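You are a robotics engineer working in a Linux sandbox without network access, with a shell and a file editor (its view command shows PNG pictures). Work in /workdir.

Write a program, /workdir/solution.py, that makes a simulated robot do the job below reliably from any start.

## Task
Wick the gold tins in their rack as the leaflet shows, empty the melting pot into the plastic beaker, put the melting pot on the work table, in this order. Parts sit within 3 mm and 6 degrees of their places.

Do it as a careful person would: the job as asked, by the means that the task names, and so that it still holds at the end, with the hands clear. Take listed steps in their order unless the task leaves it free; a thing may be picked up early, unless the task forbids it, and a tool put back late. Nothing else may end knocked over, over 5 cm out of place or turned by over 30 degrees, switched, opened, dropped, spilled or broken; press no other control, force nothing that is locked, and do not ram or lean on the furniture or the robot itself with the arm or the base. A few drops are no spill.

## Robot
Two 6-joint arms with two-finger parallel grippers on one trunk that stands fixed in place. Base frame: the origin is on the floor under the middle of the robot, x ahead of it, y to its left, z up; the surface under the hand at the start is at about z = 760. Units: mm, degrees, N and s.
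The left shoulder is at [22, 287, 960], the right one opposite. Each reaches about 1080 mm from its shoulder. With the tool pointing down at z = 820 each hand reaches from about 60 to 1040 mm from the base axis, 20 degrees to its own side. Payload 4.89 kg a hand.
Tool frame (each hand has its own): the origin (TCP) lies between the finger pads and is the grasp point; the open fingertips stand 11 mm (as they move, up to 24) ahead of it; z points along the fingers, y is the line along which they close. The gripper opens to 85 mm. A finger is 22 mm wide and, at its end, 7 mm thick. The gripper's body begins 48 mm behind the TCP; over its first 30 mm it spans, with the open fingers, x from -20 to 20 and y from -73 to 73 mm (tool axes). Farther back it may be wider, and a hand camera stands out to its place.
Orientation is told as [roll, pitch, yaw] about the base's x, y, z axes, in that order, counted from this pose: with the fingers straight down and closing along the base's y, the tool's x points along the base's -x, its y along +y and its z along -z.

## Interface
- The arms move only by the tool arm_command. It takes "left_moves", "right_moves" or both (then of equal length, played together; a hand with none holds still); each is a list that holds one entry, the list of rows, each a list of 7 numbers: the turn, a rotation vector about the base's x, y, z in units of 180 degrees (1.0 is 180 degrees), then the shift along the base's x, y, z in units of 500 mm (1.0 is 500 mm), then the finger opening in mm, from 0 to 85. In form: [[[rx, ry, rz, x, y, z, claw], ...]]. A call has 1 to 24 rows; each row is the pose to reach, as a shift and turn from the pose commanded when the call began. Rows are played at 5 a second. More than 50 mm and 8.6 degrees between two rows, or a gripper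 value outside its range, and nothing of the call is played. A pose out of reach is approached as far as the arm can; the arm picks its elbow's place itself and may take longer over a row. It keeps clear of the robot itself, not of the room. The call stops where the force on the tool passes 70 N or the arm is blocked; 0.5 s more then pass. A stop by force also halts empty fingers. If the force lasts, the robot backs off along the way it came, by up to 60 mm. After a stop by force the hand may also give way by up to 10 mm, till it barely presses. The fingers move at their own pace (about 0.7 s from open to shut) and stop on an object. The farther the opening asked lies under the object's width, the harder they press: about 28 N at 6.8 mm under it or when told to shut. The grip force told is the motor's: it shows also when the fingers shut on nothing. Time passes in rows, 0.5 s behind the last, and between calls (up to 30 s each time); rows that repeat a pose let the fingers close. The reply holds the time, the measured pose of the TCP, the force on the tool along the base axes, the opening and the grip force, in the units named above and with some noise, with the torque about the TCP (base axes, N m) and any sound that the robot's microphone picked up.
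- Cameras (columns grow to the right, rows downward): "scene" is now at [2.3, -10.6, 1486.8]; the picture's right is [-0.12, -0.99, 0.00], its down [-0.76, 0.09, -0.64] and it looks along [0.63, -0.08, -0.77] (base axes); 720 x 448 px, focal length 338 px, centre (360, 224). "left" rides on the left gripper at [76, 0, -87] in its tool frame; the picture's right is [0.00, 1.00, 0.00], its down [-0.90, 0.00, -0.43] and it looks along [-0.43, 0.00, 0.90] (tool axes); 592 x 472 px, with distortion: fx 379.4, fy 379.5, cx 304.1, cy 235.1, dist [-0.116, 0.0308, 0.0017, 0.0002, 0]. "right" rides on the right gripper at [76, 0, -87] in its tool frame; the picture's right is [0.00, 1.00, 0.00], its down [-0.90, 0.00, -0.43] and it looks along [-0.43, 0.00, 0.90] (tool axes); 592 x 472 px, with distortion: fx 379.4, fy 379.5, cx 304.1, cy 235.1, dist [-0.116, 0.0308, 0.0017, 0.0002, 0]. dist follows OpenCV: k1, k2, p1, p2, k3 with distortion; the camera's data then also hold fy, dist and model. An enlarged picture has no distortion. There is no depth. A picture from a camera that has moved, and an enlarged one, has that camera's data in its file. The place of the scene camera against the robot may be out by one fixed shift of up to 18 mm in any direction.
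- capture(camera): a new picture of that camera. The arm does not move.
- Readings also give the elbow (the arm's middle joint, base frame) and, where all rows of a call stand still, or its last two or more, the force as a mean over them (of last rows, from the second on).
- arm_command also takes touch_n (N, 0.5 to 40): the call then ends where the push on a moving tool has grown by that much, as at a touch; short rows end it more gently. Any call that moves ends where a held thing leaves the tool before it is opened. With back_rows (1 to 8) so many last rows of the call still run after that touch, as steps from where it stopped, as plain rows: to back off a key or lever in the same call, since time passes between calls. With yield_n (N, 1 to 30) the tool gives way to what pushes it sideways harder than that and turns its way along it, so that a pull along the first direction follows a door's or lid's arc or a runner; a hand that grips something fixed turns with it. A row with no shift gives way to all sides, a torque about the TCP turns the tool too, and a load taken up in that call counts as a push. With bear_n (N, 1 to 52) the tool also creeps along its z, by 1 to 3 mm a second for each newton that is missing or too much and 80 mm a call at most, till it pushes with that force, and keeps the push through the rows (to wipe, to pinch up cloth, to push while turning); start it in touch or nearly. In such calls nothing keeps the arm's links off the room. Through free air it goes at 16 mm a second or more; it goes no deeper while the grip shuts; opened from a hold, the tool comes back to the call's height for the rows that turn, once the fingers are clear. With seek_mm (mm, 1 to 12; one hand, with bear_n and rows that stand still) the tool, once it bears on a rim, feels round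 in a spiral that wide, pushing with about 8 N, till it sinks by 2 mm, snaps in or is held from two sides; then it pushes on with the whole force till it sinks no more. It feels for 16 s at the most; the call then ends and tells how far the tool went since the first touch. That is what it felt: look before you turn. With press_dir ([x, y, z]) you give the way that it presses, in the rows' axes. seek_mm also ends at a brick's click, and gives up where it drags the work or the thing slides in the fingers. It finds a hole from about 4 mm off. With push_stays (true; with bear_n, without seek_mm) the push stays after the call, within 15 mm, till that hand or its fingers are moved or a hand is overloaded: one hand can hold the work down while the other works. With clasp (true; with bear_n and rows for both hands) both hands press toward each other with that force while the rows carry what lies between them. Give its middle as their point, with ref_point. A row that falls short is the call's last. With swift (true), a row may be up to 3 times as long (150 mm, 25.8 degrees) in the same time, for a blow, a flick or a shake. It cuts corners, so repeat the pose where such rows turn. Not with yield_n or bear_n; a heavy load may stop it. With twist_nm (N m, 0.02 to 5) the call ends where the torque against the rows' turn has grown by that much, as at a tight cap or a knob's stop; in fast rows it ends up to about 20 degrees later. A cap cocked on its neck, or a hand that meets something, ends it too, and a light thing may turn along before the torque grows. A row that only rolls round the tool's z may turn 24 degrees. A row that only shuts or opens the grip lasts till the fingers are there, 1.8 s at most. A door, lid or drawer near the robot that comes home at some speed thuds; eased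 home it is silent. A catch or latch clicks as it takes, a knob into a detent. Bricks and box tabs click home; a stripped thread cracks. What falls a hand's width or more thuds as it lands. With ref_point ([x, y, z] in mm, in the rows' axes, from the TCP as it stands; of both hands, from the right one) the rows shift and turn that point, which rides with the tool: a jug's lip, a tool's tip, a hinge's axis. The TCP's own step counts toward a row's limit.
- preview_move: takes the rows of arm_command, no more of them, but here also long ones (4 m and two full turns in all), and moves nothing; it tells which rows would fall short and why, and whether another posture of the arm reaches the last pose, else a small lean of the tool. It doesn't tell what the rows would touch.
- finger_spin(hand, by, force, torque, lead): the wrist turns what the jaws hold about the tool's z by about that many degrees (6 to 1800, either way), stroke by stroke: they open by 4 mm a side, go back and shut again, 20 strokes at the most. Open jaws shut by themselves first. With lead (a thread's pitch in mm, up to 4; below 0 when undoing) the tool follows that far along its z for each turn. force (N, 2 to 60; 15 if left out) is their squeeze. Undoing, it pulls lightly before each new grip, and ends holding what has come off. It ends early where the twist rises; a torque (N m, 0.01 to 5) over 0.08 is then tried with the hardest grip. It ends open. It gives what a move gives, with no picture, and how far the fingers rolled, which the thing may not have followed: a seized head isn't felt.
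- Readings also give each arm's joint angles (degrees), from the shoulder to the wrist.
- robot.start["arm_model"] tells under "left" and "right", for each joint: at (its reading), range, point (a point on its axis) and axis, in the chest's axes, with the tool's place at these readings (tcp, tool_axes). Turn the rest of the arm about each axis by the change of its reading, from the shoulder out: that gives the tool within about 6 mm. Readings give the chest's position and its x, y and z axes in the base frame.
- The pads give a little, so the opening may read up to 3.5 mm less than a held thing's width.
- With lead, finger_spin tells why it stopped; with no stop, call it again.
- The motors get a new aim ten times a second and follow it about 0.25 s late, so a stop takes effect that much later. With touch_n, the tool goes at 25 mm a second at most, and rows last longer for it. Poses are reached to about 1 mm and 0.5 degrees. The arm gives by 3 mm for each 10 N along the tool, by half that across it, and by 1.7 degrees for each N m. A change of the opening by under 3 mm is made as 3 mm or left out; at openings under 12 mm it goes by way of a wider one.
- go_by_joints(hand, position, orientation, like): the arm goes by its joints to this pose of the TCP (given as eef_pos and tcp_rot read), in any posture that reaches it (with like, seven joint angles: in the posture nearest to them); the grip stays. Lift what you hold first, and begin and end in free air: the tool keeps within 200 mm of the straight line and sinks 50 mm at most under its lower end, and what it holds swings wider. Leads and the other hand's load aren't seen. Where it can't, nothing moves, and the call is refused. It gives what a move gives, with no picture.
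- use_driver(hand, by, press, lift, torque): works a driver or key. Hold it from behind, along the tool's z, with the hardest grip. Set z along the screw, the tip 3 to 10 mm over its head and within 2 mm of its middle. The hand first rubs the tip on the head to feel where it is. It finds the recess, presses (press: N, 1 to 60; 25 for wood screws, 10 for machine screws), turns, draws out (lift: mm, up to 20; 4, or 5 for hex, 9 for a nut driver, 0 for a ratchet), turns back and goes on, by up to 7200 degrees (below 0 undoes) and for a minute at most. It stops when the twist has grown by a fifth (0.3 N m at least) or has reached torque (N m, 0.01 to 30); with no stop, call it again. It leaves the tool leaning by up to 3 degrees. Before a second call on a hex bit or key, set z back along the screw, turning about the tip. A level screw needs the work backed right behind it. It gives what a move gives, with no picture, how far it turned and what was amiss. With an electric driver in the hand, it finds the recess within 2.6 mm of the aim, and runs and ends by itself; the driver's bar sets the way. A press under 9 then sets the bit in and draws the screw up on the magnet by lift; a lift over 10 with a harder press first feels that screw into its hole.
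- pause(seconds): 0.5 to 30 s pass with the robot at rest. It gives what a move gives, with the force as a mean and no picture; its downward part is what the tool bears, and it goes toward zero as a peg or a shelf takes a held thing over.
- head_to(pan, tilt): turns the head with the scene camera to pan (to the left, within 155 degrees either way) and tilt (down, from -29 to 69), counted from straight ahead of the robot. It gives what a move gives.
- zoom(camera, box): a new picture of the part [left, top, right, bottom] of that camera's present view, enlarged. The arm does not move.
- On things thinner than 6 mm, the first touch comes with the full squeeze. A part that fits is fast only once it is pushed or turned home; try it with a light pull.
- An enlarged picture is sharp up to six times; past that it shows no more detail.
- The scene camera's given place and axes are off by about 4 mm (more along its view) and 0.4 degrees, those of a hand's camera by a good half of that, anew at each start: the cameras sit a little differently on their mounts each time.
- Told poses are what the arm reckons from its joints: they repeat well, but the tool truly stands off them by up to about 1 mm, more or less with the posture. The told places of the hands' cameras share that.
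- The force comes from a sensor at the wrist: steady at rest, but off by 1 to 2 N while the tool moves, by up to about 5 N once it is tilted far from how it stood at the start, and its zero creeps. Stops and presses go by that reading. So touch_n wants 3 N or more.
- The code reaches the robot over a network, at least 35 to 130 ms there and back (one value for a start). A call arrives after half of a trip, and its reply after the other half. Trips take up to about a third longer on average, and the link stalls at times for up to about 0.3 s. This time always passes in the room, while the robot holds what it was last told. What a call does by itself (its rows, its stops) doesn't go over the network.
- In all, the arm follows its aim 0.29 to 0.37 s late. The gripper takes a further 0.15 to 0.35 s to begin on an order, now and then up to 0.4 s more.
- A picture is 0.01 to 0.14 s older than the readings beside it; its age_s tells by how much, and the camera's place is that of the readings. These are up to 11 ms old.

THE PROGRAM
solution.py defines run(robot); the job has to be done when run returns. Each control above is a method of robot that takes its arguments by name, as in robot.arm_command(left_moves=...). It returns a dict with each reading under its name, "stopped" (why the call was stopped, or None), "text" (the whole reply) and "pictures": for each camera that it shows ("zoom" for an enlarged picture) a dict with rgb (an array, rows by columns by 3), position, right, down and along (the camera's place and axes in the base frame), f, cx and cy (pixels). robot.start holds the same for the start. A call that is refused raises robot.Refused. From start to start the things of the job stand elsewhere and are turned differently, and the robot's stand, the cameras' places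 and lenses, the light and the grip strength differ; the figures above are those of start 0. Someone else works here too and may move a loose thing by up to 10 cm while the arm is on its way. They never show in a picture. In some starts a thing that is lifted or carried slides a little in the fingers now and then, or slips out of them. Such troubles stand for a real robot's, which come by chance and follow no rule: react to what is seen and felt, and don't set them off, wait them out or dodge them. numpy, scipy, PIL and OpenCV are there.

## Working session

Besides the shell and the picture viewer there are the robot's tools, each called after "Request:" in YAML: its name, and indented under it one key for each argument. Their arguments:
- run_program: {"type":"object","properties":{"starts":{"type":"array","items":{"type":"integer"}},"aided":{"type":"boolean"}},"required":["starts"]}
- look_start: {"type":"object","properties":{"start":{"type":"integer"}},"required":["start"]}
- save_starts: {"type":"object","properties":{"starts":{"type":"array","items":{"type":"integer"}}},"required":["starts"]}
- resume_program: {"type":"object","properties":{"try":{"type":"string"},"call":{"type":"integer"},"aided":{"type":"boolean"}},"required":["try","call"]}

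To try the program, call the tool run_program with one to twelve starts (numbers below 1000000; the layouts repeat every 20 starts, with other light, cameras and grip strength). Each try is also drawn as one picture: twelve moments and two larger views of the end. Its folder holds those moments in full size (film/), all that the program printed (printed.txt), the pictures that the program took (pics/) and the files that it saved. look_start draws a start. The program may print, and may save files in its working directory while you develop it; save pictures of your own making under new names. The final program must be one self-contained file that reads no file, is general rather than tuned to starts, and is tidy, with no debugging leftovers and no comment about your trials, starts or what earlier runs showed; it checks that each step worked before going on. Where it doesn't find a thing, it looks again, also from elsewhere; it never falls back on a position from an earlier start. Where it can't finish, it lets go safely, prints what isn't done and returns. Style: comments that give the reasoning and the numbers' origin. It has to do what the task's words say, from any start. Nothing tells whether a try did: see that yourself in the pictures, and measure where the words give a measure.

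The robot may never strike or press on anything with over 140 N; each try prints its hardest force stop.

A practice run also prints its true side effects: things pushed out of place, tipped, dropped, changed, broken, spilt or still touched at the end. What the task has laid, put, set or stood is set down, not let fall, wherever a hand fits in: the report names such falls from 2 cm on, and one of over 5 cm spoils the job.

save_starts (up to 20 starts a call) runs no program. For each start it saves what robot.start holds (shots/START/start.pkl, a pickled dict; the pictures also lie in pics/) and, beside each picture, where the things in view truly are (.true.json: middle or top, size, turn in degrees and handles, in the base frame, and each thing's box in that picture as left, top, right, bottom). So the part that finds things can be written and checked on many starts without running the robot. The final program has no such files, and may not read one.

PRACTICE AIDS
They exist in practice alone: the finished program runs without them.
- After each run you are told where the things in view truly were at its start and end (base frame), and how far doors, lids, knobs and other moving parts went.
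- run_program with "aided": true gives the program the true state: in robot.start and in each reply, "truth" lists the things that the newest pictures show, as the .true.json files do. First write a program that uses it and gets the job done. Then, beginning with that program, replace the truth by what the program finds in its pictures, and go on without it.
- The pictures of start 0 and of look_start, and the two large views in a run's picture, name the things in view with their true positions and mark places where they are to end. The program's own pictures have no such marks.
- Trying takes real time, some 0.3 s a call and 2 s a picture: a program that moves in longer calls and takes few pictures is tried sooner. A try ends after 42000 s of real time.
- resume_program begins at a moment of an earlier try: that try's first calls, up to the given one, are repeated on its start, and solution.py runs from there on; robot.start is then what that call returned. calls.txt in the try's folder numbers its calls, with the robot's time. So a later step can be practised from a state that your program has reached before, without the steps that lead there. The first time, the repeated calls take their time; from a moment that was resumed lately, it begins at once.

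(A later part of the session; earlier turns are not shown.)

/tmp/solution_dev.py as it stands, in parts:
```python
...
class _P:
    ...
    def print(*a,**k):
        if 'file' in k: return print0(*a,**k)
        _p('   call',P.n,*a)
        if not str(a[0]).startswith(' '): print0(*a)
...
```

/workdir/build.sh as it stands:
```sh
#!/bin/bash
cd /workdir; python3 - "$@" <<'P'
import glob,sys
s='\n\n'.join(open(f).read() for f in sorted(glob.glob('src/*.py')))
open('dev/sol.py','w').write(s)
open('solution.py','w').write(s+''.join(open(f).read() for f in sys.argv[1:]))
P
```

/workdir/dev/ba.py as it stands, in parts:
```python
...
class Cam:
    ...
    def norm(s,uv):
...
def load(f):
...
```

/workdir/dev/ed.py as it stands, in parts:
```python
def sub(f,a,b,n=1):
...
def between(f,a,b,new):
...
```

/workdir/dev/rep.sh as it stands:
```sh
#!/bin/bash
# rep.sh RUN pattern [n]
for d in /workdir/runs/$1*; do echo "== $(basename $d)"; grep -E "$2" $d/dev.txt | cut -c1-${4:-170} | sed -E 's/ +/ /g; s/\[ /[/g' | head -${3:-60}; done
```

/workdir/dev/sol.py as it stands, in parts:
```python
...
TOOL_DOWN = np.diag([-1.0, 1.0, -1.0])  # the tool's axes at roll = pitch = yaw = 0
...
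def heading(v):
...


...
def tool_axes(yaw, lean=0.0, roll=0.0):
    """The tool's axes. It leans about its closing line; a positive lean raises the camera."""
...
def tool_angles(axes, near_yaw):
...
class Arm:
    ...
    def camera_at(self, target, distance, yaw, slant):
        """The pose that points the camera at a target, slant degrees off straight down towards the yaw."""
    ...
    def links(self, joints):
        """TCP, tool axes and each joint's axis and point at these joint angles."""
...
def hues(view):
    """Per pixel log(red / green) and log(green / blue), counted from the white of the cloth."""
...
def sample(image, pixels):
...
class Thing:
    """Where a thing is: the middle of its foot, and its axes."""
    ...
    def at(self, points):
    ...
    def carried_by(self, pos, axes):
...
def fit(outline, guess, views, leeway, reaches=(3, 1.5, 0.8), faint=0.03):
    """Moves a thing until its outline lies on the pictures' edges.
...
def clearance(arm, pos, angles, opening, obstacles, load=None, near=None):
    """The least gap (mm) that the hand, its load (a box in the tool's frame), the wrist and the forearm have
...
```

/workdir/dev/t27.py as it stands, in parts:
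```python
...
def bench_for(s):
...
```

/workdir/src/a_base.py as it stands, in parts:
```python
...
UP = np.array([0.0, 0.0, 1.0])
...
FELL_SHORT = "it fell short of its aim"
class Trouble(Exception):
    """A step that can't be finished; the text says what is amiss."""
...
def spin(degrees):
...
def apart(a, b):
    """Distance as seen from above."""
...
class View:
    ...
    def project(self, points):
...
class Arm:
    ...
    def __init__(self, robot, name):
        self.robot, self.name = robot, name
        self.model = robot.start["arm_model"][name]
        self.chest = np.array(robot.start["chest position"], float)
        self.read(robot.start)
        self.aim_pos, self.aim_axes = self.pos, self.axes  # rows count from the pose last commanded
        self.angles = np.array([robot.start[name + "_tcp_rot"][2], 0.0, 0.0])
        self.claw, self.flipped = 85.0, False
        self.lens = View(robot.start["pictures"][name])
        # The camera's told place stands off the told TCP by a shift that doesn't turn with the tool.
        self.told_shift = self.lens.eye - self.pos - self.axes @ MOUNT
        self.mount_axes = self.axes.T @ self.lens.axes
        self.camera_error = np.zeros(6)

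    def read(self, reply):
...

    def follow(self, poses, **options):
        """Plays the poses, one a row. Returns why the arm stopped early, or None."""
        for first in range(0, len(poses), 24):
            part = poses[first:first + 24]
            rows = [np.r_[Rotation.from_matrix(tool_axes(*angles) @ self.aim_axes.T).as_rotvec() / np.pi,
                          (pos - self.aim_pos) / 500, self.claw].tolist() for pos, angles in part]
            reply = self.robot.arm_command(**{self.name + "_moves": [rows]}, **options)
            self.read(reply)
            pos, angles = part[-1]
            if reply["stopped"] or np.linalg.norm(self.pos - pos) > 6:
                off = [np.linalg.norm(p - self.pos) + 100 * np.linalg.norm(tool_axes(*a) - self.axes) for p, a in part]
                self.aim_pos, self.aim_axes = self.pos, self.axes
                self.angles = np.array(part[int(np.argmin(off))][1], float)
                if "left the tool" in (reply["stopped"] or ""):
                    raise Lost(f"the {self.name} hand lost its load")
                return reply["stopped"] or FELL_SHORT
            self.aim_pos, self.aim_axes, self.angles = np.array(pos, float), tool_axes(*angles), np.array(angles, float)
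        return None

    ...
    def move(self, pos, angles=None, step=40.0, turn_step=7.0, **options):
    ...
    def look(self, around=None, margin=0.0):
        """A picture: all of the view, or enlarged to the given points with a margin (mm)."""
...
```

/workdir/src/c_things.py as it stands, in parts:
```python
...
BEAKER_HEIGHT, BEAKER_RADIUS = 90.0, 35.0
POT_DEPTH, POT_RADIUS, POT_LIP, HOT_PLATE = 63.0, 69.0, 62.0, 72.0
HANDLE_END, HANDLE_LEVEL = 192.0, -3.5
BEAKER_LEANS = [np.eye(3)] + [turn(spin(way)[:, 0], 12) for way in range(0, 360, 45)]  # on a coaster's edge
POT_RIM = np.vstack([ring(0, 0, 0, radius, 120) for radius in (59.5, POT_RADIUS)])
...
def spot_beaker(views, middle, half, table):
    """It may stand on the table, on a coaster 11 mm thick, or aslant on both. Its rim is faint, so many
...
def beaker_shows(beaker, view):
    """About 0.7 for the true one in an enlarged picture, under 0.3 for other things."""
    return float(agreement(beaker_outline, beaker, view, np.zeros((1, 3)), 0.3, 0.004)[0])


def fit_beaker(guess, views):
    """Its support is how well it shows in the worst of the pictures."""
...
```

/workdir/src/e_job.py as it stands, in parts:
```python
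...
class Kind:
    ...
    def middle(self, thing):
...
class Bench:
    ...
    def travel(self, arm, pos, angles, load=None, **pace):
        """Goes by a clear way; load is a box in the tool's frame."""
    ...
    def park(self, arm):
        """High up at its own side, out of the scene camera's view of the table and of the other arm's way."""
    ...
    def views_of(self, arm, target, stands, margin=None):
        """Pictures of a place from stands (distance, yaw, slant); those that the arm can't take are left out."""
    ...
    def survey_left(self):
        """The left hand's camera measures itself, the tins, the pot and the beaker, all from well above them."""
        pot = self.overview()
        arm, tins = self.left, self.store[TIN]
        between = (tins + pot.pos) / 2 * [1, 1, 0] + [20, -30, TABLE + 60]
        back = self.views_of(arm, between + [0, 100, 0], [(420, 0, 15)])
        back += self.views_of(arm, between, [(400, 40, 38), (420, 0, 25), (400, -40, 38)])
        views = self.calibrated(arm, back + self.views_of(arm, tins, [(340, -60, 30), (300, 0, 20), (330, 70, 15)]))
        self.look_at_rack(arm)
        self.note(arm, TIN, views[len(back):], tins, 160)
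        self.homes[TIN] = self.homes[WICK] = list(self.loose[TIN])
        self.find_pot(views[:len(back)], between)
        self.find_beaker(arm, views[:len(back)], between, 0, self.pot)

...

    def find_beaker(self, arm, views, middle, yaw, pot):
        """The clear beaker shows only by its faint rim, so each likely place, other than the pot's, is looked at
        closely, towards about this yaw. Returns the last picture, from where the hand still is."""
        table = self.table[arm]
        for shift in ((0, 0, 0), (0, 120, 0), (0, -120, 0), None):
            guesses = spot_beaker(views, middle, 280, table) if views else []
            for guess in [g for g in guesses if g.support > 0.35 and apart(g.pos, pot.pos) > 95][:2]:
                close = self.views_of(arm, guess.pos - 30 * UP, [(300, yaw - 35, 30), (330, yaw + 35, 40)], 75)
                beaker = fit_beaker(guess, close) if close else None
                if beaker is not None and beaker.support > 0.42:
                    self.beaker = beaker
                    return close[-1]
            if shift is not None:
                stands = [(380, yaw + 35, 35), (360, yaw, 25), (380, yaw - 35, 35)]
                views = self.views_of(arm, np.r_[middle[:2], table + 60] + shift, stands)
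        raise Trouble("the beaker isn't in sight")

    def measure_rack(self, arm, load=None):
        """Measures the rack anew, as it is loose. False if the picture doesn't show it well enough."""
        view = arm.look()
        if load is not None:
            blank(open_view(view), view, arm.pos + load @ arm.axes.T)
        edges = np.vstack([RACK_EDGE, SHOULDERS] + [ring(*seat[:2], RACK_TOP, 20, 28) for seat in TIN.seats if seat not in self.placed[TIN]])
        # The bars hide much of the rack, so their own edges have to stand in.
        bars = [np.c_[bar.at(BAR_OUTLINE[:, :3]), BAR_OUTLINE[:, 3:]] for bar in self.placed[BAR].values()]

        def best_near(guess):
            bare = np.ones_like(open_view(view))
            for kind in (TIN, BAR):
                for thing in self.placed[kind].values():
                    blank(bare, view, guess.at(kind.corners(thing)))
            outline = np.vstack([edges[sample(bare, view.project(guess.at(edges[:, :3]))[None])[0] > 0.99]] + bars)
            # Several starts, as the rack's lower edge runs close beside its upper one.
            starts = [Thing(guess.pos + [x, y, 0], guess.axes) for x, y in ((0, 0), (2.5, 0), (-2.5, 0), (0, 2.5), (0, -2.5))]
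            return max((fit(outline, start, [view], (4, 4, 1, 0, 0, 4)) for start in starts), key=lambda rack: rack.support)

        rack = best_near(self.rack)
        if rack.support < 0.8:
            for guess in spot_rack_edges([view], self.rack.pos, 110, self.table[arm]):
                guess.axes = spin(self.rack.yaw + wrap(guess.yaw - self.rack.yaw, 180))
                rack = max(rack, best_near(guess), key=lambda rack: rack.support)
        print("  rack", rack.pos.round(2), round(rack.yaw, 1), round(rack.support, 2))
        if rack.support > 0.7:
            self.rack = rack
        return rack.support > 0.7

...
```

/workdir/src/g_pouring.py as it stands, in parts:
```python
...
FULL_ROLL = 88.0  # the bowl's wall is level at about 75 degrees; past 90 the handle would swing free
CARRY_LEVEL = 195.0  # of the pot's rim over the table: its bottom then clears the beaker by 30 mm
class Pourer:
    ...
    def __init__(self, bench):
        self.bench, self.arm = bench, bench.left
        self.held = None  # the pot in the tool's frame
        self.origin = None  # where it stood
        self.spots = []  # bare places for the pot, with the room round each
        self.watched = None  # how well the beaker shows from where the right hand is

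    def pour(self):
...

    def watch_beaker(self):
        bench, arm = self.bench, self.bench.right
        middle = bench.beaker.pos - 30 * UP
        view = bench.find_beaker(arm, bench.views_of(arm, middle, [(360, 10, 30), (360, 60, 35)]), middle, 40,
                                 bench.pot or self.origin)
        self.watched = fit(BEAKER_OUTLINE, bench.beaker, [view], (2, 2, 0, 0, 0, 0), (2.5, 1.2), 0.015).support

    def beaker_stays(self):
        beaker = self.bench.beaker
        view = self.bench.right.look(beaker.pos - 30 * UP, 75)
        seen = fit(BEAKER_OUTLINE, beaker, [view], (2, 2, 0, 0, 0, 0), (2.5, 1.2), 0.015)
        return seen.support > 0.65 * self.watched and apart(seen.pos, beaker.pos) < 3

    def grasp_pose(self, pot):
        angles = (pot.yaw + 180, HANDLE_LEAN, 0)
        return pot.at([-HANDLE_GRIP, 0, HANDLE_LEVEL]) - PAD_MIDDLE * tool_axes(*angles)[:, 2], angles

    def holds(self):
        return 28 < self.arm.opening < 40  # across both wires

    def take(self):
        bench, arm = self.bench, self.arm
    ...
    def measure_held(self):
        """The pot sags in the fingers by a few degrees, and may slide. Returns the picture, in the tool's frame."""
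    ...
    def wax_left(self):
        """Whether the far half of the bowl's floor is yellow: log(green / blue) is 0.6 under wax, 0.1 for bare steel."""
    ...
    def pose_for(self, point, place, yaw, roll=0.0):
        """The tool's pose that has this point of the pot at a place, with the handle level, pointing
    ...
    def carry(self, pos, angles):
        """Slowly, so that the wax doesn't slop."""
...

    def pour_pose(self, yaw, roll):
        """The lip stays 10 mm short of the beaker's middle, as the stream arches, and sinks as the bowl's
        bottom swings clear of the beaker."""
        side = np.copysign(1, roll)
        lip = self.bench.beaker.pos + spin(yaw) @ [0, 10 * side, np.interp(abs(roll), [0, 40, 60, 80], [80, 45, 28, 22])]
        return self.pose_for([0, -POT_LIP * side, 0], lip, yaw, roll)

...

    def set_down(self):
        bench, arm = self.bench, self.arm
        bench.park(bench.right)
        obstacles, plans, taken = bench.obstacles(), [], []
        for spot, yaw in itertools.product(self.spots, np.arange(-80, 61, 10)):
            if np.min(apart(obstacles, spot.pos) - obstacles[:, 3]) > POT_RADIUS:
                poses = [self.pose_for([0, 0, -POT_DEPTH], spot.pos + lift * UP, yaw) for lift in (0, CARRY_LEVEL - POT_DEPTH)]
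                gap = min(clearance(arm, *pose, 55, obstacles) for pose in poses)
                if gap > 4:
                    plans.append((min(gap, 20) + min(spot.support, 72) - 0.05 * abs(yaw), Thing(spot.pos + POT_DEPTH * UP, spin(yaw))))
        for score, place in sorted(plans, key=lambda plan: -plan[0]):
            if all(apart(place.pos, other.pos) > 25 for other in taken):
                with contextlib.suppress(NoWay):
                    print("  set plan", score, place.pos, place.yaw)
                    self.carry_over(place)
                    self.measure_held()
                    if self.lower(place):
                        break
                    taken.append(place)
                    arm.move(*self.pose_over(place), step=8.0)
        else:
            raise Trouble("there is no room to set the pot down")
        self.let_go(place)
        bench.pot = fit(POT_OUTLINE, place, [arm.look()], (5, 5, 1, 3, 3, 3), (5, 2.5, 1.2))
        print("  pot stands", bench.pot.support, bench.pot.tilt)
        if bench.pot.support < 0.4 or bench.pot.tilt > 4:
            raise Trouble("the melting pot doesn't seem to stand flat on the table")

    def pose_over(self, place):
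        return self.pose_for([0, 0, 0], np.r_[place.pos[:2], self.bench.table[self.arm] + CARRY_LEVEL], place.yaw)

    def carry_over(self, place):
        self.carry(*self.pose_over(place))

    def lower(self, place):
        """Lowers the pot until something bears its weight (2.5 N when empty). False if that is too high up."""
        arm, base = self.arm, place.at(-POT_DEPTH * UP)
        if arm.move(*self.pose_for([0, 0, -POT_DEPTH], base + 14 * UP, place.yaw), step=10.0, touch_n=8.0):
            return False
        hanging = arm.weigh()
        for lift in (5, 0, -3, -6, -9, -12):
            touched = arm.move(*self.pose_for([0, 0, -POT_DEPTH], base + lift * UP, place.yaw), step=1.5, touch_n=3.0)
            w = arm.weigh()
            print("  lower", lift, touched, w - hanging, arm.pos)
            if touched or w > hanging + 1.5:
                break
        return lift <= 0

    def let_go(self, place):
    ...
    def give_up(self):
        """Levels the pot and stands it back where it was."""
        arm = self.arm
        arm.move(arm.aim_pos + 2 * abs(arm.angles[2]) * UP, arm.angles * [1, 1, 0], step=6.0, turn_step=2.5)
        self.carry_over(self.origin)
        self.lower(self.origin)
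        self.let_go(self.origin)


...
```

```bash
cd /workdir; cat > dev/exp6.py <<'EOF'


def run(robot):
    s = robot.start
    def go(target, angles, n):
        nonlocal s
        pos = np.array(s["left_eef_pos"]); ax = Rotation.from_euler("xyz", s["left_tcp_rot"], degrees=True).as_matrix() @ TOOL_DOWN
        a0 = tool_angles(ax, 160)
        rows = []
        for t in np.linspace(0, 1, n + 1)[1:]:
            p = pos + t * (np.array(target, float) - pos); a = a0 + t * (np.array(angles) - a0)
            rows.append(np.r_[Rotation.from_matrix(tool_axes(*a) @ ax.T).as_rotvec() / np.pi, (p - pos) / 500, 0].tolist())
        print("preview:", robot.preview_move(left_moves=[rows])["text"][:400])
        s = robot.arm_command(left_moves=[rows])
        print(s["stopped"], "|", [l for l in s["text"].split("\n") if not l.startswith(("right", "chest", "head"))])
    go((444, 291, 934), (160, 67, -37), 24)
    go((444, 291, 1000), (160, 67, 0), 20)
EOF
./build.sh dev/exp6.py
```

```text
(no output)
```

Request:
resume_program:
  try: "027_start105"
  call: 307
  aided: false

```text
start 105: the program ran to its end; ended at 564 s after 4 calls; force stops 0; side effects: melting pot is still touched; picture: runs/029_start105/film.png
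truly, at the start (base frame, mm): wicking rack middle [404.0, 29.0, 790.0], turned 48.0 degrees; gold tealight tin middle [443.0, 273.0, 773.0], turned -88.0 degrees; gold tealight tin middle [445.0, 201.0, 773.0], turned -88.0 degrees; gold tealight tin middle [351.0, 274.0, 773.0], turned -61.0 degrees; gold tealight tin middle [373.0, 199.0, 773.0], turned -88.0 degrees; tabbed wick middle [307.0, -102.0, 780.0], turned -157.0 degrees; tabbed wick middle [488.0, -174.0, 780.0], turned 11.0 degrees; tabbed wick middle [345.0, -207.0, 784.0], turned -90.0 degrees; tabbed wick middle [345.0, -251.0, 784.0], turned -90.0 degrees; wick bar middle [405.0, -185.0, 779.0], turned -90.0 degrees; wick bar middle [455.0, -185.0, 779.0], turned -90.0 degrees; melting pot middle [713.0, 373.0, 864.0], turned -110.0 degrees; plastic beaker middle [528.0, 195.0, 805.0], turned 103.0 degrees; work table top [715.0, -272.0, 760.0], turned -90.0 degrees; empty tealight tin middle [751.0, 545.0, 872.0], turned -80.0 degrees; empty tealight tin middle [725.0, 556.0, 868.0], turned -93.0 degrees
truly, at the end (base frame, mm): wicking rack middle [404.0, 29.0, 790.0], turned 48.0 degrees; gold tealight tin middle [403.0, 72.0, 781.0], turned -104.0 degrees; gold tealight tin middle [360.0, 26.0, 781.0], turned 2.0 degrees; gold tealight tin middle [448.0, 31.0, 781.0], turned -61.0 degrees; gold tealight tin middle [407.0, -15.0, 781.0], turned -88.0 degrees; tabbed wick middle [402.0, 72.0, 793.0], turned -157.0 degrees; tabbed wick middle [448.0, 31.0, 793.0], turned -90.0 degrees; wick bar middle [381.0, 49.0, 800.0], turned 48.0 degrees; wick bar middle [428.0, 8.0, 800.0], turned -132.0 degrees; melting pot middle [504.0, 269.0, 972.0], turned -110.0 degrees; plastic beaker middle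 [528.0, 195.0, 805.0], turned 103.0 degrees; work table top [715.0, -272.0, 760.0], turned -90.0 degrees; tin board middle [408.0, 236.0, 764.0], turned -88.0 degrees; paper tissue middle [624.0, 48.0, 765.0], its own corners [[638.0, 96.0, 762.0], [634.0, 97.0, 762.0], [634.0, 96.0, 763.0], [638.0, 95.0, 764.0]], 28% lying open; paper tissue middle [623.0, 63.0, 762.0], its own corners [[645.0, 108.0, 760.0], [641.0, 109.0, 761.0], [640.0, 109.0, 761.0], [644.0, 107.0, 762.0]], 29% lying open; paper tissue middle [631.0, 37.0, 767.0], its own corners [[635.0, 86.0, 766.0], [631.0, 86.0, 766.0], [631.0, 86.0, 767.0], [635.0, 86.0, 767.0]], 29% lying open
preview: left hand would fall short: row 14, 15, 16, 17, 18, 19, 20, 21, 22, 23, 24 (row 14: the arm would meet the robot's body; short by 1.0 mm and 4.0 degrees; no clear posture reaches the last pose from here; it does with the tool turned by [3.0, -10.0, 11.0] degrees about the base axes)
None | ['time: 559.1', 'left_eef_pos: [445.5, 294.7, 933.0]', 'left_tcp_rot: [-51.7, 55.5, 113.8]', 'left_contact_force: [-5.1, 2.3, -3.2]', 'left_moment: [-0.1, -0.1, -0.08]', 'left_opening: 33.4', 'left_grip_force: 23.4', 'left_joint angles: [-17.9, -18.3, 0.0, 148.6, 17.4, -64.7, -38.5]', 'left_elbow: [-64.9, 372.1, 1362.9]', "left hand out of reach, approached as far as the arm can: row 14 (row 14: the arm would meet the robot's body; short by 1.0 mm and 4.0 degrees)", "left joints allow a turn about the tool's z of: [130.0, 0.0]"]
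preview: every row is in reach
None | ['time: 563.9', 'left_eef_pos: [444.1, 290.8, 999.8]', 'left_tcp_rot: [-0.5, 67.4, 159.9]', 'left_contact_force: [-5.2, 0.8, -3.0]', 'left_moment: [-0.05, -0.1, 0.23]', 'left_opening: 33.4', 'left_grip_force: 22.2', 'left_joint angles: [-30.1, -24.5, 0.0, 140.2, -7.1, -45.3, -24.6]', 'left_elbow: [-88.9, 325.9, 1346.8]', "left joints allow a turn about the tool's z of: [150.0, -200.0]"]
```

```bash
cd /workdir/dev; cat > t40.py <<'EOF'
from t27 import *
def seg(p,a,b):
    t=np.clip((p-a)@(b-a)/((b-a)@(b-a)),0,1); return np.linalg.norm(p-a-t*(b-a))
rows=[]
for f in sorted(glob.glob('/workdir/runs/02[2-7]*/moves.pkl')):
    M=pickle.load(open(f,'rb')); s=f.split('/')[-2]; b=bench_for(int(s.split('start')[1]))
    for m in M:
        arm=getattr(b,m[1]); tcp,tool,axes,pts=arm.links(m[7]); cross=tcp-242*tool[:,2]
        sh=np.array([22,287*(1 if m[1]=='left' else -1),960.])
        d=min(seg(sh,pts[4],pts[5]),seg(sh,pts[5],cross))
        short=np.linalg.norm(m[3]-m[5])>6 and not m[11].get('touch_n')
        rows.append((d,s,m[0],m[1],short,m[7].round().astype(int).tolist(),pts[4].round(),pts[5].round(),cross.round(),np.linalg.norm(m[3]-m[5]).round(),m[5].round(),m[4].round()))
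rows.sort(key=lambda r:r[0])
for r in rows[:14]: print('%.0f'%r[0],*r[1:9])
print()
for r in sorted(rows,key=lambda r:r[5][5])[:14]: print(*r[1:6],*r[9:])
EOF
python3 t40.py
```

```text
175 022_start5 empty left False [21, 1, 0, 152, 62, -115, -88] [ 232.  348. 1037.] [ 188.  229. 1037.] [187. 229. 937.]
184 027_start112 fetch right False [22, -5, 0, 152, 147, 90, 22] [ 218. -348. 1054.] [ 170. -231. 1054.] [ 262. -193. 1053.]
184 027_start112 fetch right False [22, -5, 0, 152, 147, 90, 22] [ 218. -348. 1054.] [ 170. -231. 1054.] [ 262. -193. 1053.]
193 027_start112 fetch right False [-2, -17, 0, 158, 135, 90, -2] [ 182. -418. 1062.] [ 187. -291. 1062.] [ 286. -295. 1051.]
193 027_start112 fetch right False [-2, -17, 0, 158, 135, 90, -2] [ 182. -418. 1062.] [ 187. -291. 1062.] [ 286. -295. 1051.]
201 027_start112 fetch right False [22, -12, 0, 150, 138, 90, 22] [ 218. -348. 1084.] [ 170. -230. 1084.] [ 262. -192. 1083.]
208 027_start112 fetch right False [16, -4, 0, 151, 146, 90, 16] [ 235. -363. 1057.] [ 200. -241. 1057.] [ 296. -213. 1057.]
208 027_start112 fetch right False [16, -4, 0, 151, 146, 90, 16] [ 235. -363. 1057.] [ 200. -241. 1057.] [ 296. -213. 1057.]
210 024_start15 fetch right False [11, -4, 0, 152, 148, 90, -48] [ 233. -378. 1051.] [ 208. -253. 1051.] [ 306. -234. 1051.]
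210 024_start15 fetch right False [11, -4, 0, 152, 148, 90, -48] [ 233. -378. 1051.] [ 208. -253. 1051.] [ 306. -234. 1051.]
210 027_start105 give_up left True [-16, -18, 0, 149, 19, -68, -40] [ 222.  458. 1109.] [ 256.  336. 1109.] [ 220.  326. 1016.]
210 027_start105 empty left True [-16, -18, 0, 149, 19, -68, -40] [ 222.  458. 1109.] [ 256.  336. 1109.] [ 220.  326. 1017.]
210 022_start3 fetch right False [3, -7, 0, 154, 147, 90, 3] [ 218. -404. 1052.] [ 211. -277. 1052.] [ 310. -272. 1052.]
210 022_start3 fetch right False [3, -7, 0, 154, 147, 90, 3] [ 218. -404. 1052.] [ 211. -277. 1052.] [ 310. -272. 1052.]

022_start3 lower left False [61, 69, 0, 36, -52, -157, 65] 0.0 [ 491. -166.  894.] [200.  69.   0.]
022_start3 lower left False [61, 72, 0, 37, -47, -157, 64] 1.0 [ 492. -166.  835.] [200.  69.   0.]
022_start3 lower left False [61, 73, 0, 36, -46, -157, 64] 1.0 [ 492. -166.  824.] [200.  69.   0.]
022_start3 lower left False [61, 73, 0, 36, -46, -157, 64] 0.0 [ 492. -166.  824.] [200.  69.   0.]
022_start5 lower left False [60, 64, 0, 55, -39, -155, 66] 1.0 [ 472. -115.  821.] [200.  66.   0.]
022_start3 travel left False [60, 66, 0, 32, -58, -155, 64] 1.0 [ 499. -163.  948.] [200.  67.   0.]
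022_start5 lower left False [60, 63, 0, 55, -40, -154, 66] 1.0 [ 473. -115.  833.] [200.  66.   0.]
022_start5 lower left False [60, 59, 0, 54, -46, -154, 66] 0.0 [ 472. -115.  891.] [200.  66.   0.]
022_start5 lower left False [60, 64, 0, 55, -40, -154, 66] 1.0 [ 472. -115.  821.] [200.  66.   0.]
022_start5 travel left False [60, 55, 0, 53, -50, -154, 65] 1.0 [ 472. -115.  952.] [200.  66.   0.]
022_start6 lower left False [63, 74, 0, 22, -46, -154, 49] 1.0 [ 487. -245.  887.] [190.  70.   0.]
022_start6 lower left False [63, 77, 0, 24, -41, -154, 49] 1.0 [ 488. -244.  831.] [190.  70.   0.]
022_start6 lower left False [63, 78, 0, 24, -40, -154, 49] 1.0 [ 487. -244.  819.] [190.  70.   0.]
022_start6 lower left False [63, 78, 0, 24, -39, -154, 49] 0.0 [ 488. -244.  817.] [190.  70.   0.]
```

```bash
cd /workdir/dev && cat > t41.py <<'EOF'
from t27 import *
b=bench_for(1)
stands=[(300,-35,30),(330,35,40),(400,0,45),(470,-22,52),(470,22,52),(560,-10,56),(560,12,58)]
for arm in (b.right,b.left):
    print(arm.name)
    sh=np.array([0,287*(1 if arm is b.left else -1),0])
    for x in (430,530,650,790,890):
        row=[]
        for y in (-70,50,200,340,440):
            p=np.array([x,y,820.]); yaw=heading(p-sh); s=''
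            for d,t,sl in stands:
                pos,ang=arm.camera_at(p,d,yaw+t,sl); s+='x' if clearance(arm,pos,ang,85,np.zeros((0,4)))>8 else '.'
            row.append('%s(%3.0f)'%(s,yaw))
        print(x,*row)
EOF
python3 t41.py; cd ..; dev/rep.sh 027 "lower|pour plan" 8 110 | head -70; python3 - <<'EOF'
import pickle,numpy as np
np.set_printoptions(suppress=True,precision=1)
for r in ('027_start103','027_start112'):
    M=[m for m in pickle.load(open(f'/workdir/runs/{r}/moves.pkl','rb')) if m[1]=='left']
    for m in M[-12:]: print(r,m[0],m[3],m[4],m[5],m[7])
EOF
```

```text
right
430 xxxxxx.( 27) xxxxxx.( 38) xxxxxxx( 49) xxxxxxx( 56) .xxxxxx( 59)
530 xxxxxx.( 22) xxxxxxx( 32) xxxxxxx( 43) xxxxxxx( 50) .xxxxxx( 54)
650 xxxxxxx( 18) xxxxxxx( 27) xxxxxxx( 37) .xxxxxx( 44) ..xxxxx( 48)
790 xxxxxxx( 15) xxxxxxx( 23) .xxxxxx( 32) ..xxxxx( 38) ...xxxx( 43)
890 xxxxxxx( 14) .xxxxxx( 21) ..xxxxx( 29) ...xxxx( 35) .....xx( 39)
left
430 xxxxxxx(-40) xxxxx.x(-29) xxx.x.x(-11) xxx.x.x(  7) xxx.x.x( 20)
530 xxxxxxx(-34) xxxxx.x(-24) xxxxx.x( -9) xxx.x.x(  6) xxx.x.x( 16)
650 xxxxxxx(-29) xxxxxxx(-20) xxxxxxx( -8) xxxxx.x(  5) xxxxx.x( 13)
790 xxxxxxx(-24) xxxxxxx(-17) xxxxxxx( -6) xxxxxxx(  4) xxxxxxx( 11)
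890 .xxxxxx(-22) xxxxxxx(-15) xxxxxxx( -6) xxxxxxx(  3) xxxxxxx( 10)
== 027_start101
 call 295 pour plan (np.float64(32.8996466995102), 100.0, np.int64(-20), 1)
 call 319 lower 5 None -0.5 [664.9 -60. 824.9]
 call 321 lower 0 None 1.6 [664.5 -60.1 820.2]
== 027_start102
 call 297 pour plan (np.float64(32.675889556717024), 100.0, np.int64(-10), 1)
 call 322 lower 5 None 0.0 [578.9 -131.7 824.3]
 call 324 lower 0 stopped in row 8 (left hand): the force on the tool changed by as much as was asked; the
== 027_start103
 call 313 pour plan (np.float64(32.98984588284447), 89.67021945274145, np.int64(-10), 1)
 call 337 lower 5 None -0.30000000000000027 [453.3 -258.6 825.8]
 call 339 lower 0 None 0.8999999999999999 [453.3 -258.3 820.8]
 call 341 lower -3 stopped in row 4 (left hand): the force on the tool changed by as much as was asked; th
== 027_start105
 call 301 pour plan (np.float64(32.94357574396285), 100.0, np.int64(-20), 1)
 call 316 lower 5 None -0.30000000000000004 [656.4 394.6 896. ]
 call 318 lower 0 None 0.6000000000000001 [655.7 394.7 891.2]
 call 320 lower -3 stopped in row 3 (left hand): the force on the tool changed by as much as was asked; th
== 027_start106
 call 307 pour plan (np.float64(32.85284539451829), 100.0, np.int64(-20), 1)
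 call 331 lower 5 None -0.5000000000000001 [487.7 -222.6 825.6]
 call 333 lower 0 None 0.5 [487.9 -222.7 820.7]
 call 335 lower -3 stopped in row 4 (left hand): the force on the tool changed by as much as was asked; th
== 027_start108
 call 319 pour plan (np.float64(32.54284917067484), 100.0, np.int64(-10), 1)
 call 342 lower 5 None -0.3999999999999999 [477.6 89.4 824.9]
 call 344 lower 0 None 0.20000000000000007 [477.7 89.6 820.2]
 call 346 lower -3 stopped in row 3 (left hand): the force on the tool changed by as much as was asked; th
== 027_start110
 call 326 pour plan (np.float64(32.69833204889568), 100.0, np.int64(-20), 1)
 call 350 lower 5 None 0.19999999999999998 [598. -112.1 825.2]
 call 352 lower 0 None 0.0 [598.3 -112.6 820. ]
 call 354 lower -3 stopped in row 4 (left hand): the force on the tool changed by as much as was asked; th
== 027_start111
 call 324 pour plan (np.float64(32.8981154174869), 100.0, np.int64(-20), 1)
 call 348 lower 5 None 0.10000000000000009 [570.7 -145.7 825.5]
 call 350 lower 0 None 0.20000000000000018 [570.8 -145.5 820.8]
 call 352 lower -3 None 3.6 [569.8 -145.8 818.2]
== 027_start112
 call 331 pour plan (np.float64(32.53151909813436), 100.0, np.int64(-10), 1)
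 call 357 lower 5 None -0.6000000000000001 [389.4 -193.4 825.4]
 call 359 lower 0 None -0.19999999999999996 [389.4 -193.2 822.9]
 call 361 lower -3 None -0.40000000000000013 [389.4 -193.2 822.9]
 call 363 lower -6 it fell short of its aim -0.6000000000000001 [389.4 -193.2 822.9]
== 027_start114
 call 301 pour plan (np.float64(32.924061330949286), 100.0, np.int64(-20), 1)
 call 326 lower 5 None -0.19999999999999996 [544.7 -42.7 826.3]
 call 328 lower 0 None 0.8000000000000003 [544.2 -41.9 821.1]
 call 330 lower -3 stopped in row 4 (left hand): the force on the tool changed by as much as was asked; th
== 027_start115
 call 327 pour plan (np.float64(32.9669710541021), 92.007573452434, np.int64(-20), 1)
 call 351 lower 5 None -0.19999999999999996 [440. -187.2 824.7]
 call 353 lower 0 None 2.9000000000000004 [439.6 -186.9 820.3]
== 027_start117
 call 298 pour plan (np.float64(32.9080195895339), 100.0, np.int64(-10), 1)
 call 323 lower 5 None 0.30000000000000027 [546.5 -63. 827.9]
 call 325 lower 0 None -0.09999999999999964 [546.7 -64. 822.2]
 call 327 lower -3 None 1.6 [546.5 -63.9 820.2]
027_start103 empty [494.5 227.5 930.2] [170.   69.5 -20. ] [493.8 227.6 929.7] [ 12.2  -0.1   0.  135.8  26.  -99.  -18. ]
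027_start103 empty [485.2 175.1 935.5] [170.   69.5 -88. ] [484.5 175.3 934.8] [  34.3   15.1    0.   132.7   56.5 -135.   -87.2]
027_start103 empty [494.8 229.5 926. ] [170.   69.5  -0.1] [494.9 229.6 926.1] [  4.5  -2.2   0.  137.9  25.3 -84.9  -2. ]
027_start103 empty [494.8 229.5 954. ] [170.   69.5  -0.1] [494.8 229.8 954.2] [  4.5  -6.    0.  135.7  19.4 -84.8  -2.1]
027_start103 travel [ 454.8 -258.2  951.9] [170.  67.   0.] [ 454.3 -258.5  951.6] [  63.    50.5    0.    54.7  -19.8 -137.2   27.2]
027_start103 lower [ 453.5 -258.6  834.9] [170.   67.6   0. ] [ 453.8 -258.2  835.2] [  63.1   57.     0.    60.6   -6.9 -137.3   27.2]
027_start103 lower [ 453.5 -258.6  825.9] [170.   67.6   0. ] [ 453.3 -258.6  825.7] [  63.1   57.7    0.    60.6   -6.1 -137.3   27.2]
027_start103 lower [ 453.5 -258.6  820.9] [170.   67.6   0. ] [ 453.3 -258.4  820.9] [  63.1   58.     0.    60.9   -5.1 -137.5   26.9]
027_start103 lower [ 453.5 -258.6  817.9] [170.   67.6   0. ] [ 452.6 -258.3  819.8] [  63.2   58.1    0.    61.    -4.9 -137.7   26.9]
027_start103 let_go [ 452.6 -258.3  819.8] [170.   67.6   0. ] [ 452.6 -258.4  819.9] [  63.3   58.3    0.    60.6   -5.5 -137.8   26.7]
027_start103 let_go [ 452.6 -258.4  889.9] [170.   67.6   0. ] [ 452.6 -258.5  837.2] [  63.3   57.     0.    60.3   -7.  -137.8   26.7]
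027_start103 travel [ 480.  440. 1180.] [180.  50.   0.] [ 480.2  440.4 1180.4] [-39.5 -16.6   0.  101.2 -53.1 -60.9 -27.9]
027_start112 empty [481.3 206.3 953.5] [170.   66.2  -0.1] [480.9 206.3 953.2] [ 11.   -4.9   0.  133.   14.3 -91.    0.3]
027_start112 travel [ 381.4 -153.3  951.7] [190.   66.2   0. ] [ 384.7 -138.8  951.7] [  67.1   47.8    0.    64.6  -39.3 -152.9   58.7]
027_start112 travel [ 387.4 -212.1  951.7] [180.   66.2   0. ] [ 384.5 -140.3  951.2] [  67.2   48.     0.    64.3  -39.6 -152.9   58.9]
027_start112 travel [ 389.3 -193.   951.7] [170.   66.2   0. ] [ 389.2 -193.   952.2] [  65.8   39.9    0.    73.8  -14.4 -139.1   30.8]
027_start112 lower [ 389.1 -192.8  834.1] [170.   66.2   0. ] [ 389.  -193.5  834.3] [  65.8   48.1    0.    78.3   -1.7 -139.2   30.8]
027_start112 lower [ 389.1 -192.8  825.1] [170.   66.2   0. ] [ 389.4 -193.4  825.4] [  65.8   48.8    0.    78.5   -0.8 -139.1   30.7]
027_start112 lower [ 389.1 -192.8  820.1] [170.   66.2   0. ] [ 389.4 -193.2  822.9] [  65.8   49.     0.    78.6   -0.5 -139.1   30.7]
027_start112 lower [ 389.1 -192.8  817.1] [170.   66.2   0. ] [ 389.4 -193.2  822.9] [  65.8   49.     0.    78.6   -0.5 -139.1   30.7]
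027_start112 lower [ 389.1 -192.8  814.1] [170.   66.2   0. ] [ 389.4 -193.2  822.9] [  65.8   49.     0.    78.6   -0.5 -139.1   30.7]
027_start112 let_go [ 389.4 -193.2  822.9] [170.   66.2   0. ] [ 389.4 -193.2  822.9] [  65.8   49.     0.    78.6   -0.5 -139.1   30.7]
027_start112 let_go [ 389.4 -193.2  892.9] [170.   66.2   0. ] [ 389.2 -192.9  892.7] [  65.8   43.6    0.    76.8   -7.7 -139.1   30.8]
027_start112 travel [ 480.  440. 1180.] [180.  50.   0.] [ 479.7  440.3 1180.1] [-39.7 -16.8   0.  101.5 -52.9 -60.7 -28.1]
```

```bash
cd /workdir/dev && python3 - <<'EOF'
from ed import *
A='../src/a_base.py'; E='../src/e_job.py'; G='../src/g_pouring.py'
between(A,'''    def follow(self, poses''','''                off = [''','''    def rows_for(self, poses):
        return {self.name + "_moves": [[
            np.r_[Rotation.from_matrix(tool_axes(*angles) @ self.aim_axes.T).as_rotvec() / np.pi,
                  (pos - self.aim_pos) / 500, self.claw].tolist() for pos, angles in poses]]}

    def reaches(self, poses):
        """Whether the arm could go through these poses, 24 at most, without meeting the robot itself."""
        return "fall short" not in self.robot.preview_move(**self.rows_for(poses))["text"]

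    def follow(self, poses, **options):
        """Plays the poses, one a row. Returns why the arm stopped early, or None."""
        for first in range(0, len(poses), 24):
            part = poses[first:first + 24]
            reply = self.robot.arm_command(**self.rows_for(part), **options)
            self.read(reply)
            pos, angles = part[-1]
            askew = np.degrees(Rotation.from_matrix(tool_axes(*angles) @ self.axes.T).magnitude())
            if reply["stopped"] or np.linalg.norm(self.pos - pos) > 6 or askew > 6:
''')
between(E,'''    def find_beaker(''','''    def measure_rack(''','''    def measure_beaker(self, arm, guess):
        """Books the beaker if it shows at about this place from two sides, as one picture can deceive.
        The hand stays at the second stand."""
        yaw, views = heading(guess.pos - arm.links(arm.joints)[3][0]), []  # away from the shoulder
        for distance, side, slant in ((300, -35, 30), (330, 35, 40), (400, 0, 45), (470, -22, 52), (470, 22, 52),
                                      (560, -12, 56), (560, 12, 58)):
            if len(views) < 2:
                views += self.views_of(arm, guess.pos - 30 * UP, [(distance, yaw + side, slant)], 75)
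        beaker = fit_beaker(guess, views) if len(views) == 2 else Thing(guess.pos)
        print("  beaker", arm.name, guess.pos.round(), beaker.pos.round(1), round(beaker.tilt), round(beaker.support, 2))
        if beaker.support > BEAKER_SHOWS:
            self.beaker = beaker
        return beaker.support > BEAKER_SHOWS

    def find_beaker(self, arm, views, middle, half):
        """The clear beaker is faint from afar, so the likeliest places are looked at closely."""
        table = self.table[arm]
        for shift in ((0, 0, 0), (0, 120, 0), (0, -120, 0), None):
            guesses = spot_beaker(views, middle, half, table)[:3] if len(views) > 1 else []
            if any(self.measure_beaker(arm, guess) for guess in guesses if guess.support > 0.3):
                return
            if shift is not None:
                yaw = heading(middle - arm.links(arm.joints)[3][0])
                stands = [(420, yaw + 30, 42), (380, yaw, 28), (420, yaw - 30, 42), (520, yaw, 52)]
                views = self.views_of(arm, np.r_[middle[:2], table + 60] + shift, stands, half + 50)
        raise Trouble("the beaker isn't in sight")

''')
sub(E,"self.find_beaker(arm, views[:len(back)], between, 0, self.pot)","self.find_beaker(arm, views[:len(back)], between, 280)")
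sub('../src/c_things.py','''BEAKER_LEANS =''','''BEAKER_SHOWS = 0.42  # in an enlarged picture the true one agrees by about 0.7, other things by under 0.3
BEAKER_LEANS =''')
sub('../src/c_things.py','''    """About 0.7 for the true one in an enlarged picture, under 0.3 for other things."""
''','')
sub(G,'''        self.watched = None  # how well the beaker shows from where the right hand is
''','')
between(G,'''    def watch_beaker(''','''    def grasp_pose(''','''    def watch_beaker(self):
        """Leaves the right hand looking at the beaker, which may have been moved by up to 10 cm."""
        bench = self.bench
        if not bench.measure_beaker(bench.right, bench.beaker):
            bench.find_beaker(bench.right, [], bench.beaker.pos, 110)

    def beaker_stays(self):
        beaker = self.bench.beaker
        view = self.bench.right.look(beaker.pos - 30 * UP, 75)
        seen = fit(beaker_outline, beaker, [view], (2, 2, 0, 0, 0, 0), (2.5, 1.2), 0.015)
        print("  stays", beaker_shows(seen, view), seen.pos - beaker.pos)
        return beaker_shows(seen, view) > BEAKER_SHOWS and apart(seen.pos, beaker.pos) < 3

    def wax_in_beaker(self):
        """The yellow of the beaker's floor, as for the pot."""
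        beaker = self.bench.beaker
        view = self.bench.right.look(beaker.pos - 30 * UP, 75)
        floor = beaker.at([(x, y, 8 - BEAKER_HEIGHT) for x in range(-18, 19, 3) for y in range(-18, 19, 3)])
        return np.median(sample(hues(view), view.project(floor)[None])[0], 0)

''')
between(G,'''    def pour_pose(''','''    def set_down(''','''    def within_reach(self, poses):
        """With a margin towards the robot and to both sides, as the pot may yet slide in the fingers."""
        return all(self.arm.reaches([(pos + shift, angles) for pos, angles in poses])
                   for shift in ((0, 0, 0), (-20, -15, 0), (-20, 15, 0)))

    def pour_pose(self, yaw, roll):
        """The pot pours to its right, where the right camera sees past it. The lip stays 10 mm short of the
        beaker's middle, as the stream arches, and sinks as the bowl's bottom swings clear of the beaker."""
        lip = self.bench.beaker.pos + spin(yaw) @ [0, 10, np.interp(roll, [0, 40, 60, 80], [80, 45, 28, 22])]
        return self.pose_for([0, -POT_LIP, 0], lip, yaw, roll)

    def plan_pour(self, failed):
        """The yaw nearest to the pot's own at which the whole pour has room."""
        obstacles = self.bench.obstacles(self.bench.beaker)
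        for yaw in sorted(set(range(-70, 41, 10)) - failed, key=lambda yaw: abs(yaw - self.origin.yaw)):
            poses = [self.pour_pose(yaw, roll) for roll in np.linspace(0, FULL_ROLL, 24)]
            if min(clearance(self.arm, *pose, 40, obstacles) for pose in poses[::4] + poses[-1:]) > 10 and self.within_reach(poses):
                print("  pour plan", yaw, self.origin.yaw)
                return yaw
        raise Trouble("there is no room to pour")

    def roll(self, yaw, last, step):
        """Rolls the pot on or back, by so many degrees a row."""
        first = -self.arm.angles[2]
        rolls = np.linspace(first, last, int(abs(last - first) / step) + 2)[1:]
        stopped = self.arm.follow([self.pour_pose(yaw, roll) for roll in rolls])
        if stopped:
            raise (NoWay if stopped == FELL_SHORT else Trouble)(f"the pour was stopped: {stopped}")

    def tip(self, yaw):
        """One pour. The beaker may be moved meanwhile, so it is looked at until just before the wax runs, at
        about 40 degrees. False if it was no longer there."""
        if not self.beaker_stays():
            return False
        self.bench.travel(self.arm, *self.pour_pose(yaw, 0), step=6.0, turn_step=2.0)
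        self.roll(yaw, 20, 2.0)
        there = self.beaker_stays()
        if there:
            self.roll(yaw, FULL_ROLL, 0.7)
            self.bench.robot.pause(seconds=5)  # for the last drops
        self.roll(yaw, 0, 3.0 if there else 2.0)
        return there

    def level(self):
        """Levels the pot about its lip, and raises it to where it is carried."""
        lip = self.held.carried_by(self.arm.aim_pos, self.arm.aim_axes).at([0, -POT_LIP, 0])
        lip[2] = self.bench.table[self.arm] + CARRY_LEVEL
        self.arm.move(*self.pose_for([0, -POT_LIP, 0], lip, self.arm.angles[0] - 180), step=6.0, turn_step=2.5)

    def empty(self):
        arm, failed = self.arm, set()
        aside = arm.aim_pos, arm.angles
        print("  wax before", self.wax_in_beaker())
        for attempt in range(6):
            yaw = self.plan_pour(failed)
            pos, angles = self.pour_pose(yaw, 0)
            try:
                self.carry(np.r_[pos[:2], aside[0][2]], angles)
                self.measure_held()
                there = self.tip(yaw)
            except NoWay:
                failed.add(yaw)
                self.level()
                continue
            self.level()
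            if not there:
                self.carry(*aside)
                self.watch_beaker()
            elif not self.wax_left():
                print("  wax after", self.wax_in_beaker())
                return
        raise Trouble("the wax couldn't be got into the beaker")

''')
between(G,'''    def set_down(''','''        self.let_go(place)
        bench.pot = fit(''','''    def set_down(self):
        bench, arm = self.bench, self.arm
        bench.park(bench.right)
        obstacles, plans, taken = bench.obstacles(), [], []
        for spot, yaw in itertools.product(self.spots, np.arange(-80, 61, 10)):
            if np.min(apart(obstacles, spot.pos) - obstacles[:, 3]) > POT_RADIUS:
                poses = [self.pose_for([0, 0, -POT_DEPTH], spot.pos + lift * UP, yaw)
                         for lift in np.linspace(CARRY_LEVEL - POT_DEPTH, -12, 8)]
                gap = min(clearance(arm, *pose, 55, obstacles) for pose in (poses[0], poses[-2], poses[-1]))
                if gap > 4:
                    score = min(gap, 20) + min(spot.support, 72) - 0.05 * abs(yaw)
                    plans.append((score, Thing(spot.pos + POT_DEPTH * UP, spin(yaw)), poses))
        for score, place, poses in sorted(plans, key=lambda plan: -plan[0]):
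            if all(apart(place.pos, other.pos) > 25 for other in taken) and self.within_reach(poses):
                with contextlib.suppress(NoWay):
                    print("  set plan", score, place.pos, place.yaw)
                    self.carry_over(place)
                    self.measure_held()
                    if self.lower(place):
                        break
                    taken.append(place)
                    self.level()
        else:
            raise Trouble("there is no room to set the pot down")
''')
between(G,'''    def pose_over(''','''    def lower(''','''    def carry_over(self, place):
        self.carry(*self.pose_for([0, 0, 0], np.r_[place.pos[:2], self.bench.table[self.arm] + CARRY_LEVEL], place.yaw))

''')
sub(G,'''        return lift <= 0
''','''        return lift <= 0 and touched != FELL_SHORT
''')
sub(G,'''        arm = self.arm
        arm.move(arm.aim_pos + 2 * abs(arm.angles[2]) * UP, arm.angles * [1, 1, 0], step=6.0, turn_step=2.5)
        self.carry_over(self.origin)''','''        self.level()
        self.carry_over(self.origin)''')
EOF
grep -n "BEAKER_OUTLINE" ../src/*.py
```

```text
(no output)
```

```bash
cd /workdir/dev && python3 - <<'EOF'
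from ed import *
A='../src/a_base.py'; E='../src/e_job.py'
sub(A,'''        self.read(robot.start)
''','''        self.shoulder = self.chest + self.model["point"][0]
        self.read(robot.start)
''')
sub(E,"heading(guess.pos - arm.links(arm.joints)[3][0]), []  # away from the shoulder","heading(guess.pos - arm.shoulder), []")
sub(E,"heading(middle - arm.links(arm.joints)[3][0])","heading(middle - arm.shoulder)")
EOF
cd ..; ./build.sh dev/log.py && python3 -m pyflakes solution.py 2>/dev/null | head; cd dev && python3 - <<'EOF'
from t27 import *
b=bench_for(1); print(b.left.shoulder,b.right.shoulder)
EOF
cat t23.py | head -30; python3 t23.py 025 tin 2>&1 | tail -24
```

```text
[ 59.9 420.1 959.9] [  59.9 -419.9  959.9]
from t22 import *
import sys,time
K={'tin':(TIN,fallen_tins),'wick':(WICK,fallen_wicks),'bar':(BAR,fallen_bars)}
def tthing(t,kind):
    return Thing(np.array(t['centre'])-kind.half_size[2]*UP,spin(t['yaw']))
def test(run,name,ids=None):
    kind,fn=K[name]; D=drops(run); ims=[]
    for i,(r,k,frac,mid,vs,T,rack) in enumerate(D):
        if k!=name or (ids and i not in ids): continue
        c=[t for t in T if k in t['name'].split()[-1]]
        odd=[t for t in c if t['tilt']>2 and apart(t['centre'],mid)<110]
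        if not odd and not ids: continue
        t0=time.time()
        for v in vs:
            for t in c:
                if t not in odd and kind is not WICK and t['tilt']<3: blank(open_view(v),v,kind.corners(tthing(t,kind)))
        G=fn(vs,mid,115,760.); t1=time.time()
        R=[fit(kind.outline,g,vs,(4,4,4,10,10,10),(5,2.5,1.2,.8)) for g in G]
        for x in R: x.pos0=x.pos; x.mid=x.at(kind.half_size[2]*UP)
        out=[]
        for x in sorted(R,key=lambda x:-x.support):
            if all(np.linalg.norm(x.mid-y.mid)>12 for y in out): out.append(x)
        print(i,'%.1f+%.1fs'%(t1-t0,time.time()-t1),[(t['centre'],t['tilt']) for t in odd],'->',[(x.mid.round(0).tolist(),round(x.tilt),round(x.support,2)) for x in out[:3]])
if __name__=='__main__':
    test(sys.argv[1],sys.argv[2],[int(a) for a in sys.argv[3:]])
1 1.9+0.9s [([469.0, -83.0, 785.0], 14)] -> [([468.0, -82.0, 785.0], 13, 0.85)]
2 2.1+1.0s [([469.0, -83.0, 785.0], 14)] -> [([469.0, -83.0, 785.0], 13, 0.84)]
3 3.6+1.9s [([424.0, -16.0, 779.0], 90), ([469.0, -83.0, 785.0], 14)] -> [([469.0, -82.0, 785.0], 13, 0.85), ([423.0, -16.0, 779.0], 90, 0.8), ([431.0, -20.0, 766.0], 22, 0.45)]
5 2.1+1.0s [([609.0, 145.0, 799.0], 92)] -> [([610.0, 145.0, 798.0], 93, 0.62)]
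6 1.9+0.9s [([609.0, 145.0, 799.0], 92)] -> [([610.0, 145.0, 800.0], 92, 0.71)]
8 1.9+0.9s [([428.0, -12.0, 775.0], 21)] -> [([429.0, -12.0, 774.0], 21, 0.96)]
9 2.0+0.8s [([419.0, -32.0, 791.0], 5), ([424.0, -13.0, 775.0], 19)] -> [([420.0, -32.0, 790.0], 5, 0.94)]
10 2.0+0.9s [([401.0, 122.0, 776.0], 8)] -> [([402.0, 122.0, 776.0], 8, 0.95)]
12 2.0+1.0s [([399.0, 126.0, 796.0], 41), ([399.0, 123.0, 776.0], 8)] -> [([399.0, 126.0, 796.0], 42, 0.86), ([399.0, 123.0, 777.0], 8, 0.64)]
14 2.2+0.9s [([446.0, 30.0, 787.0], 19)] -> [([446.0, 30.0, 786.0], 18, 0.93)]
```

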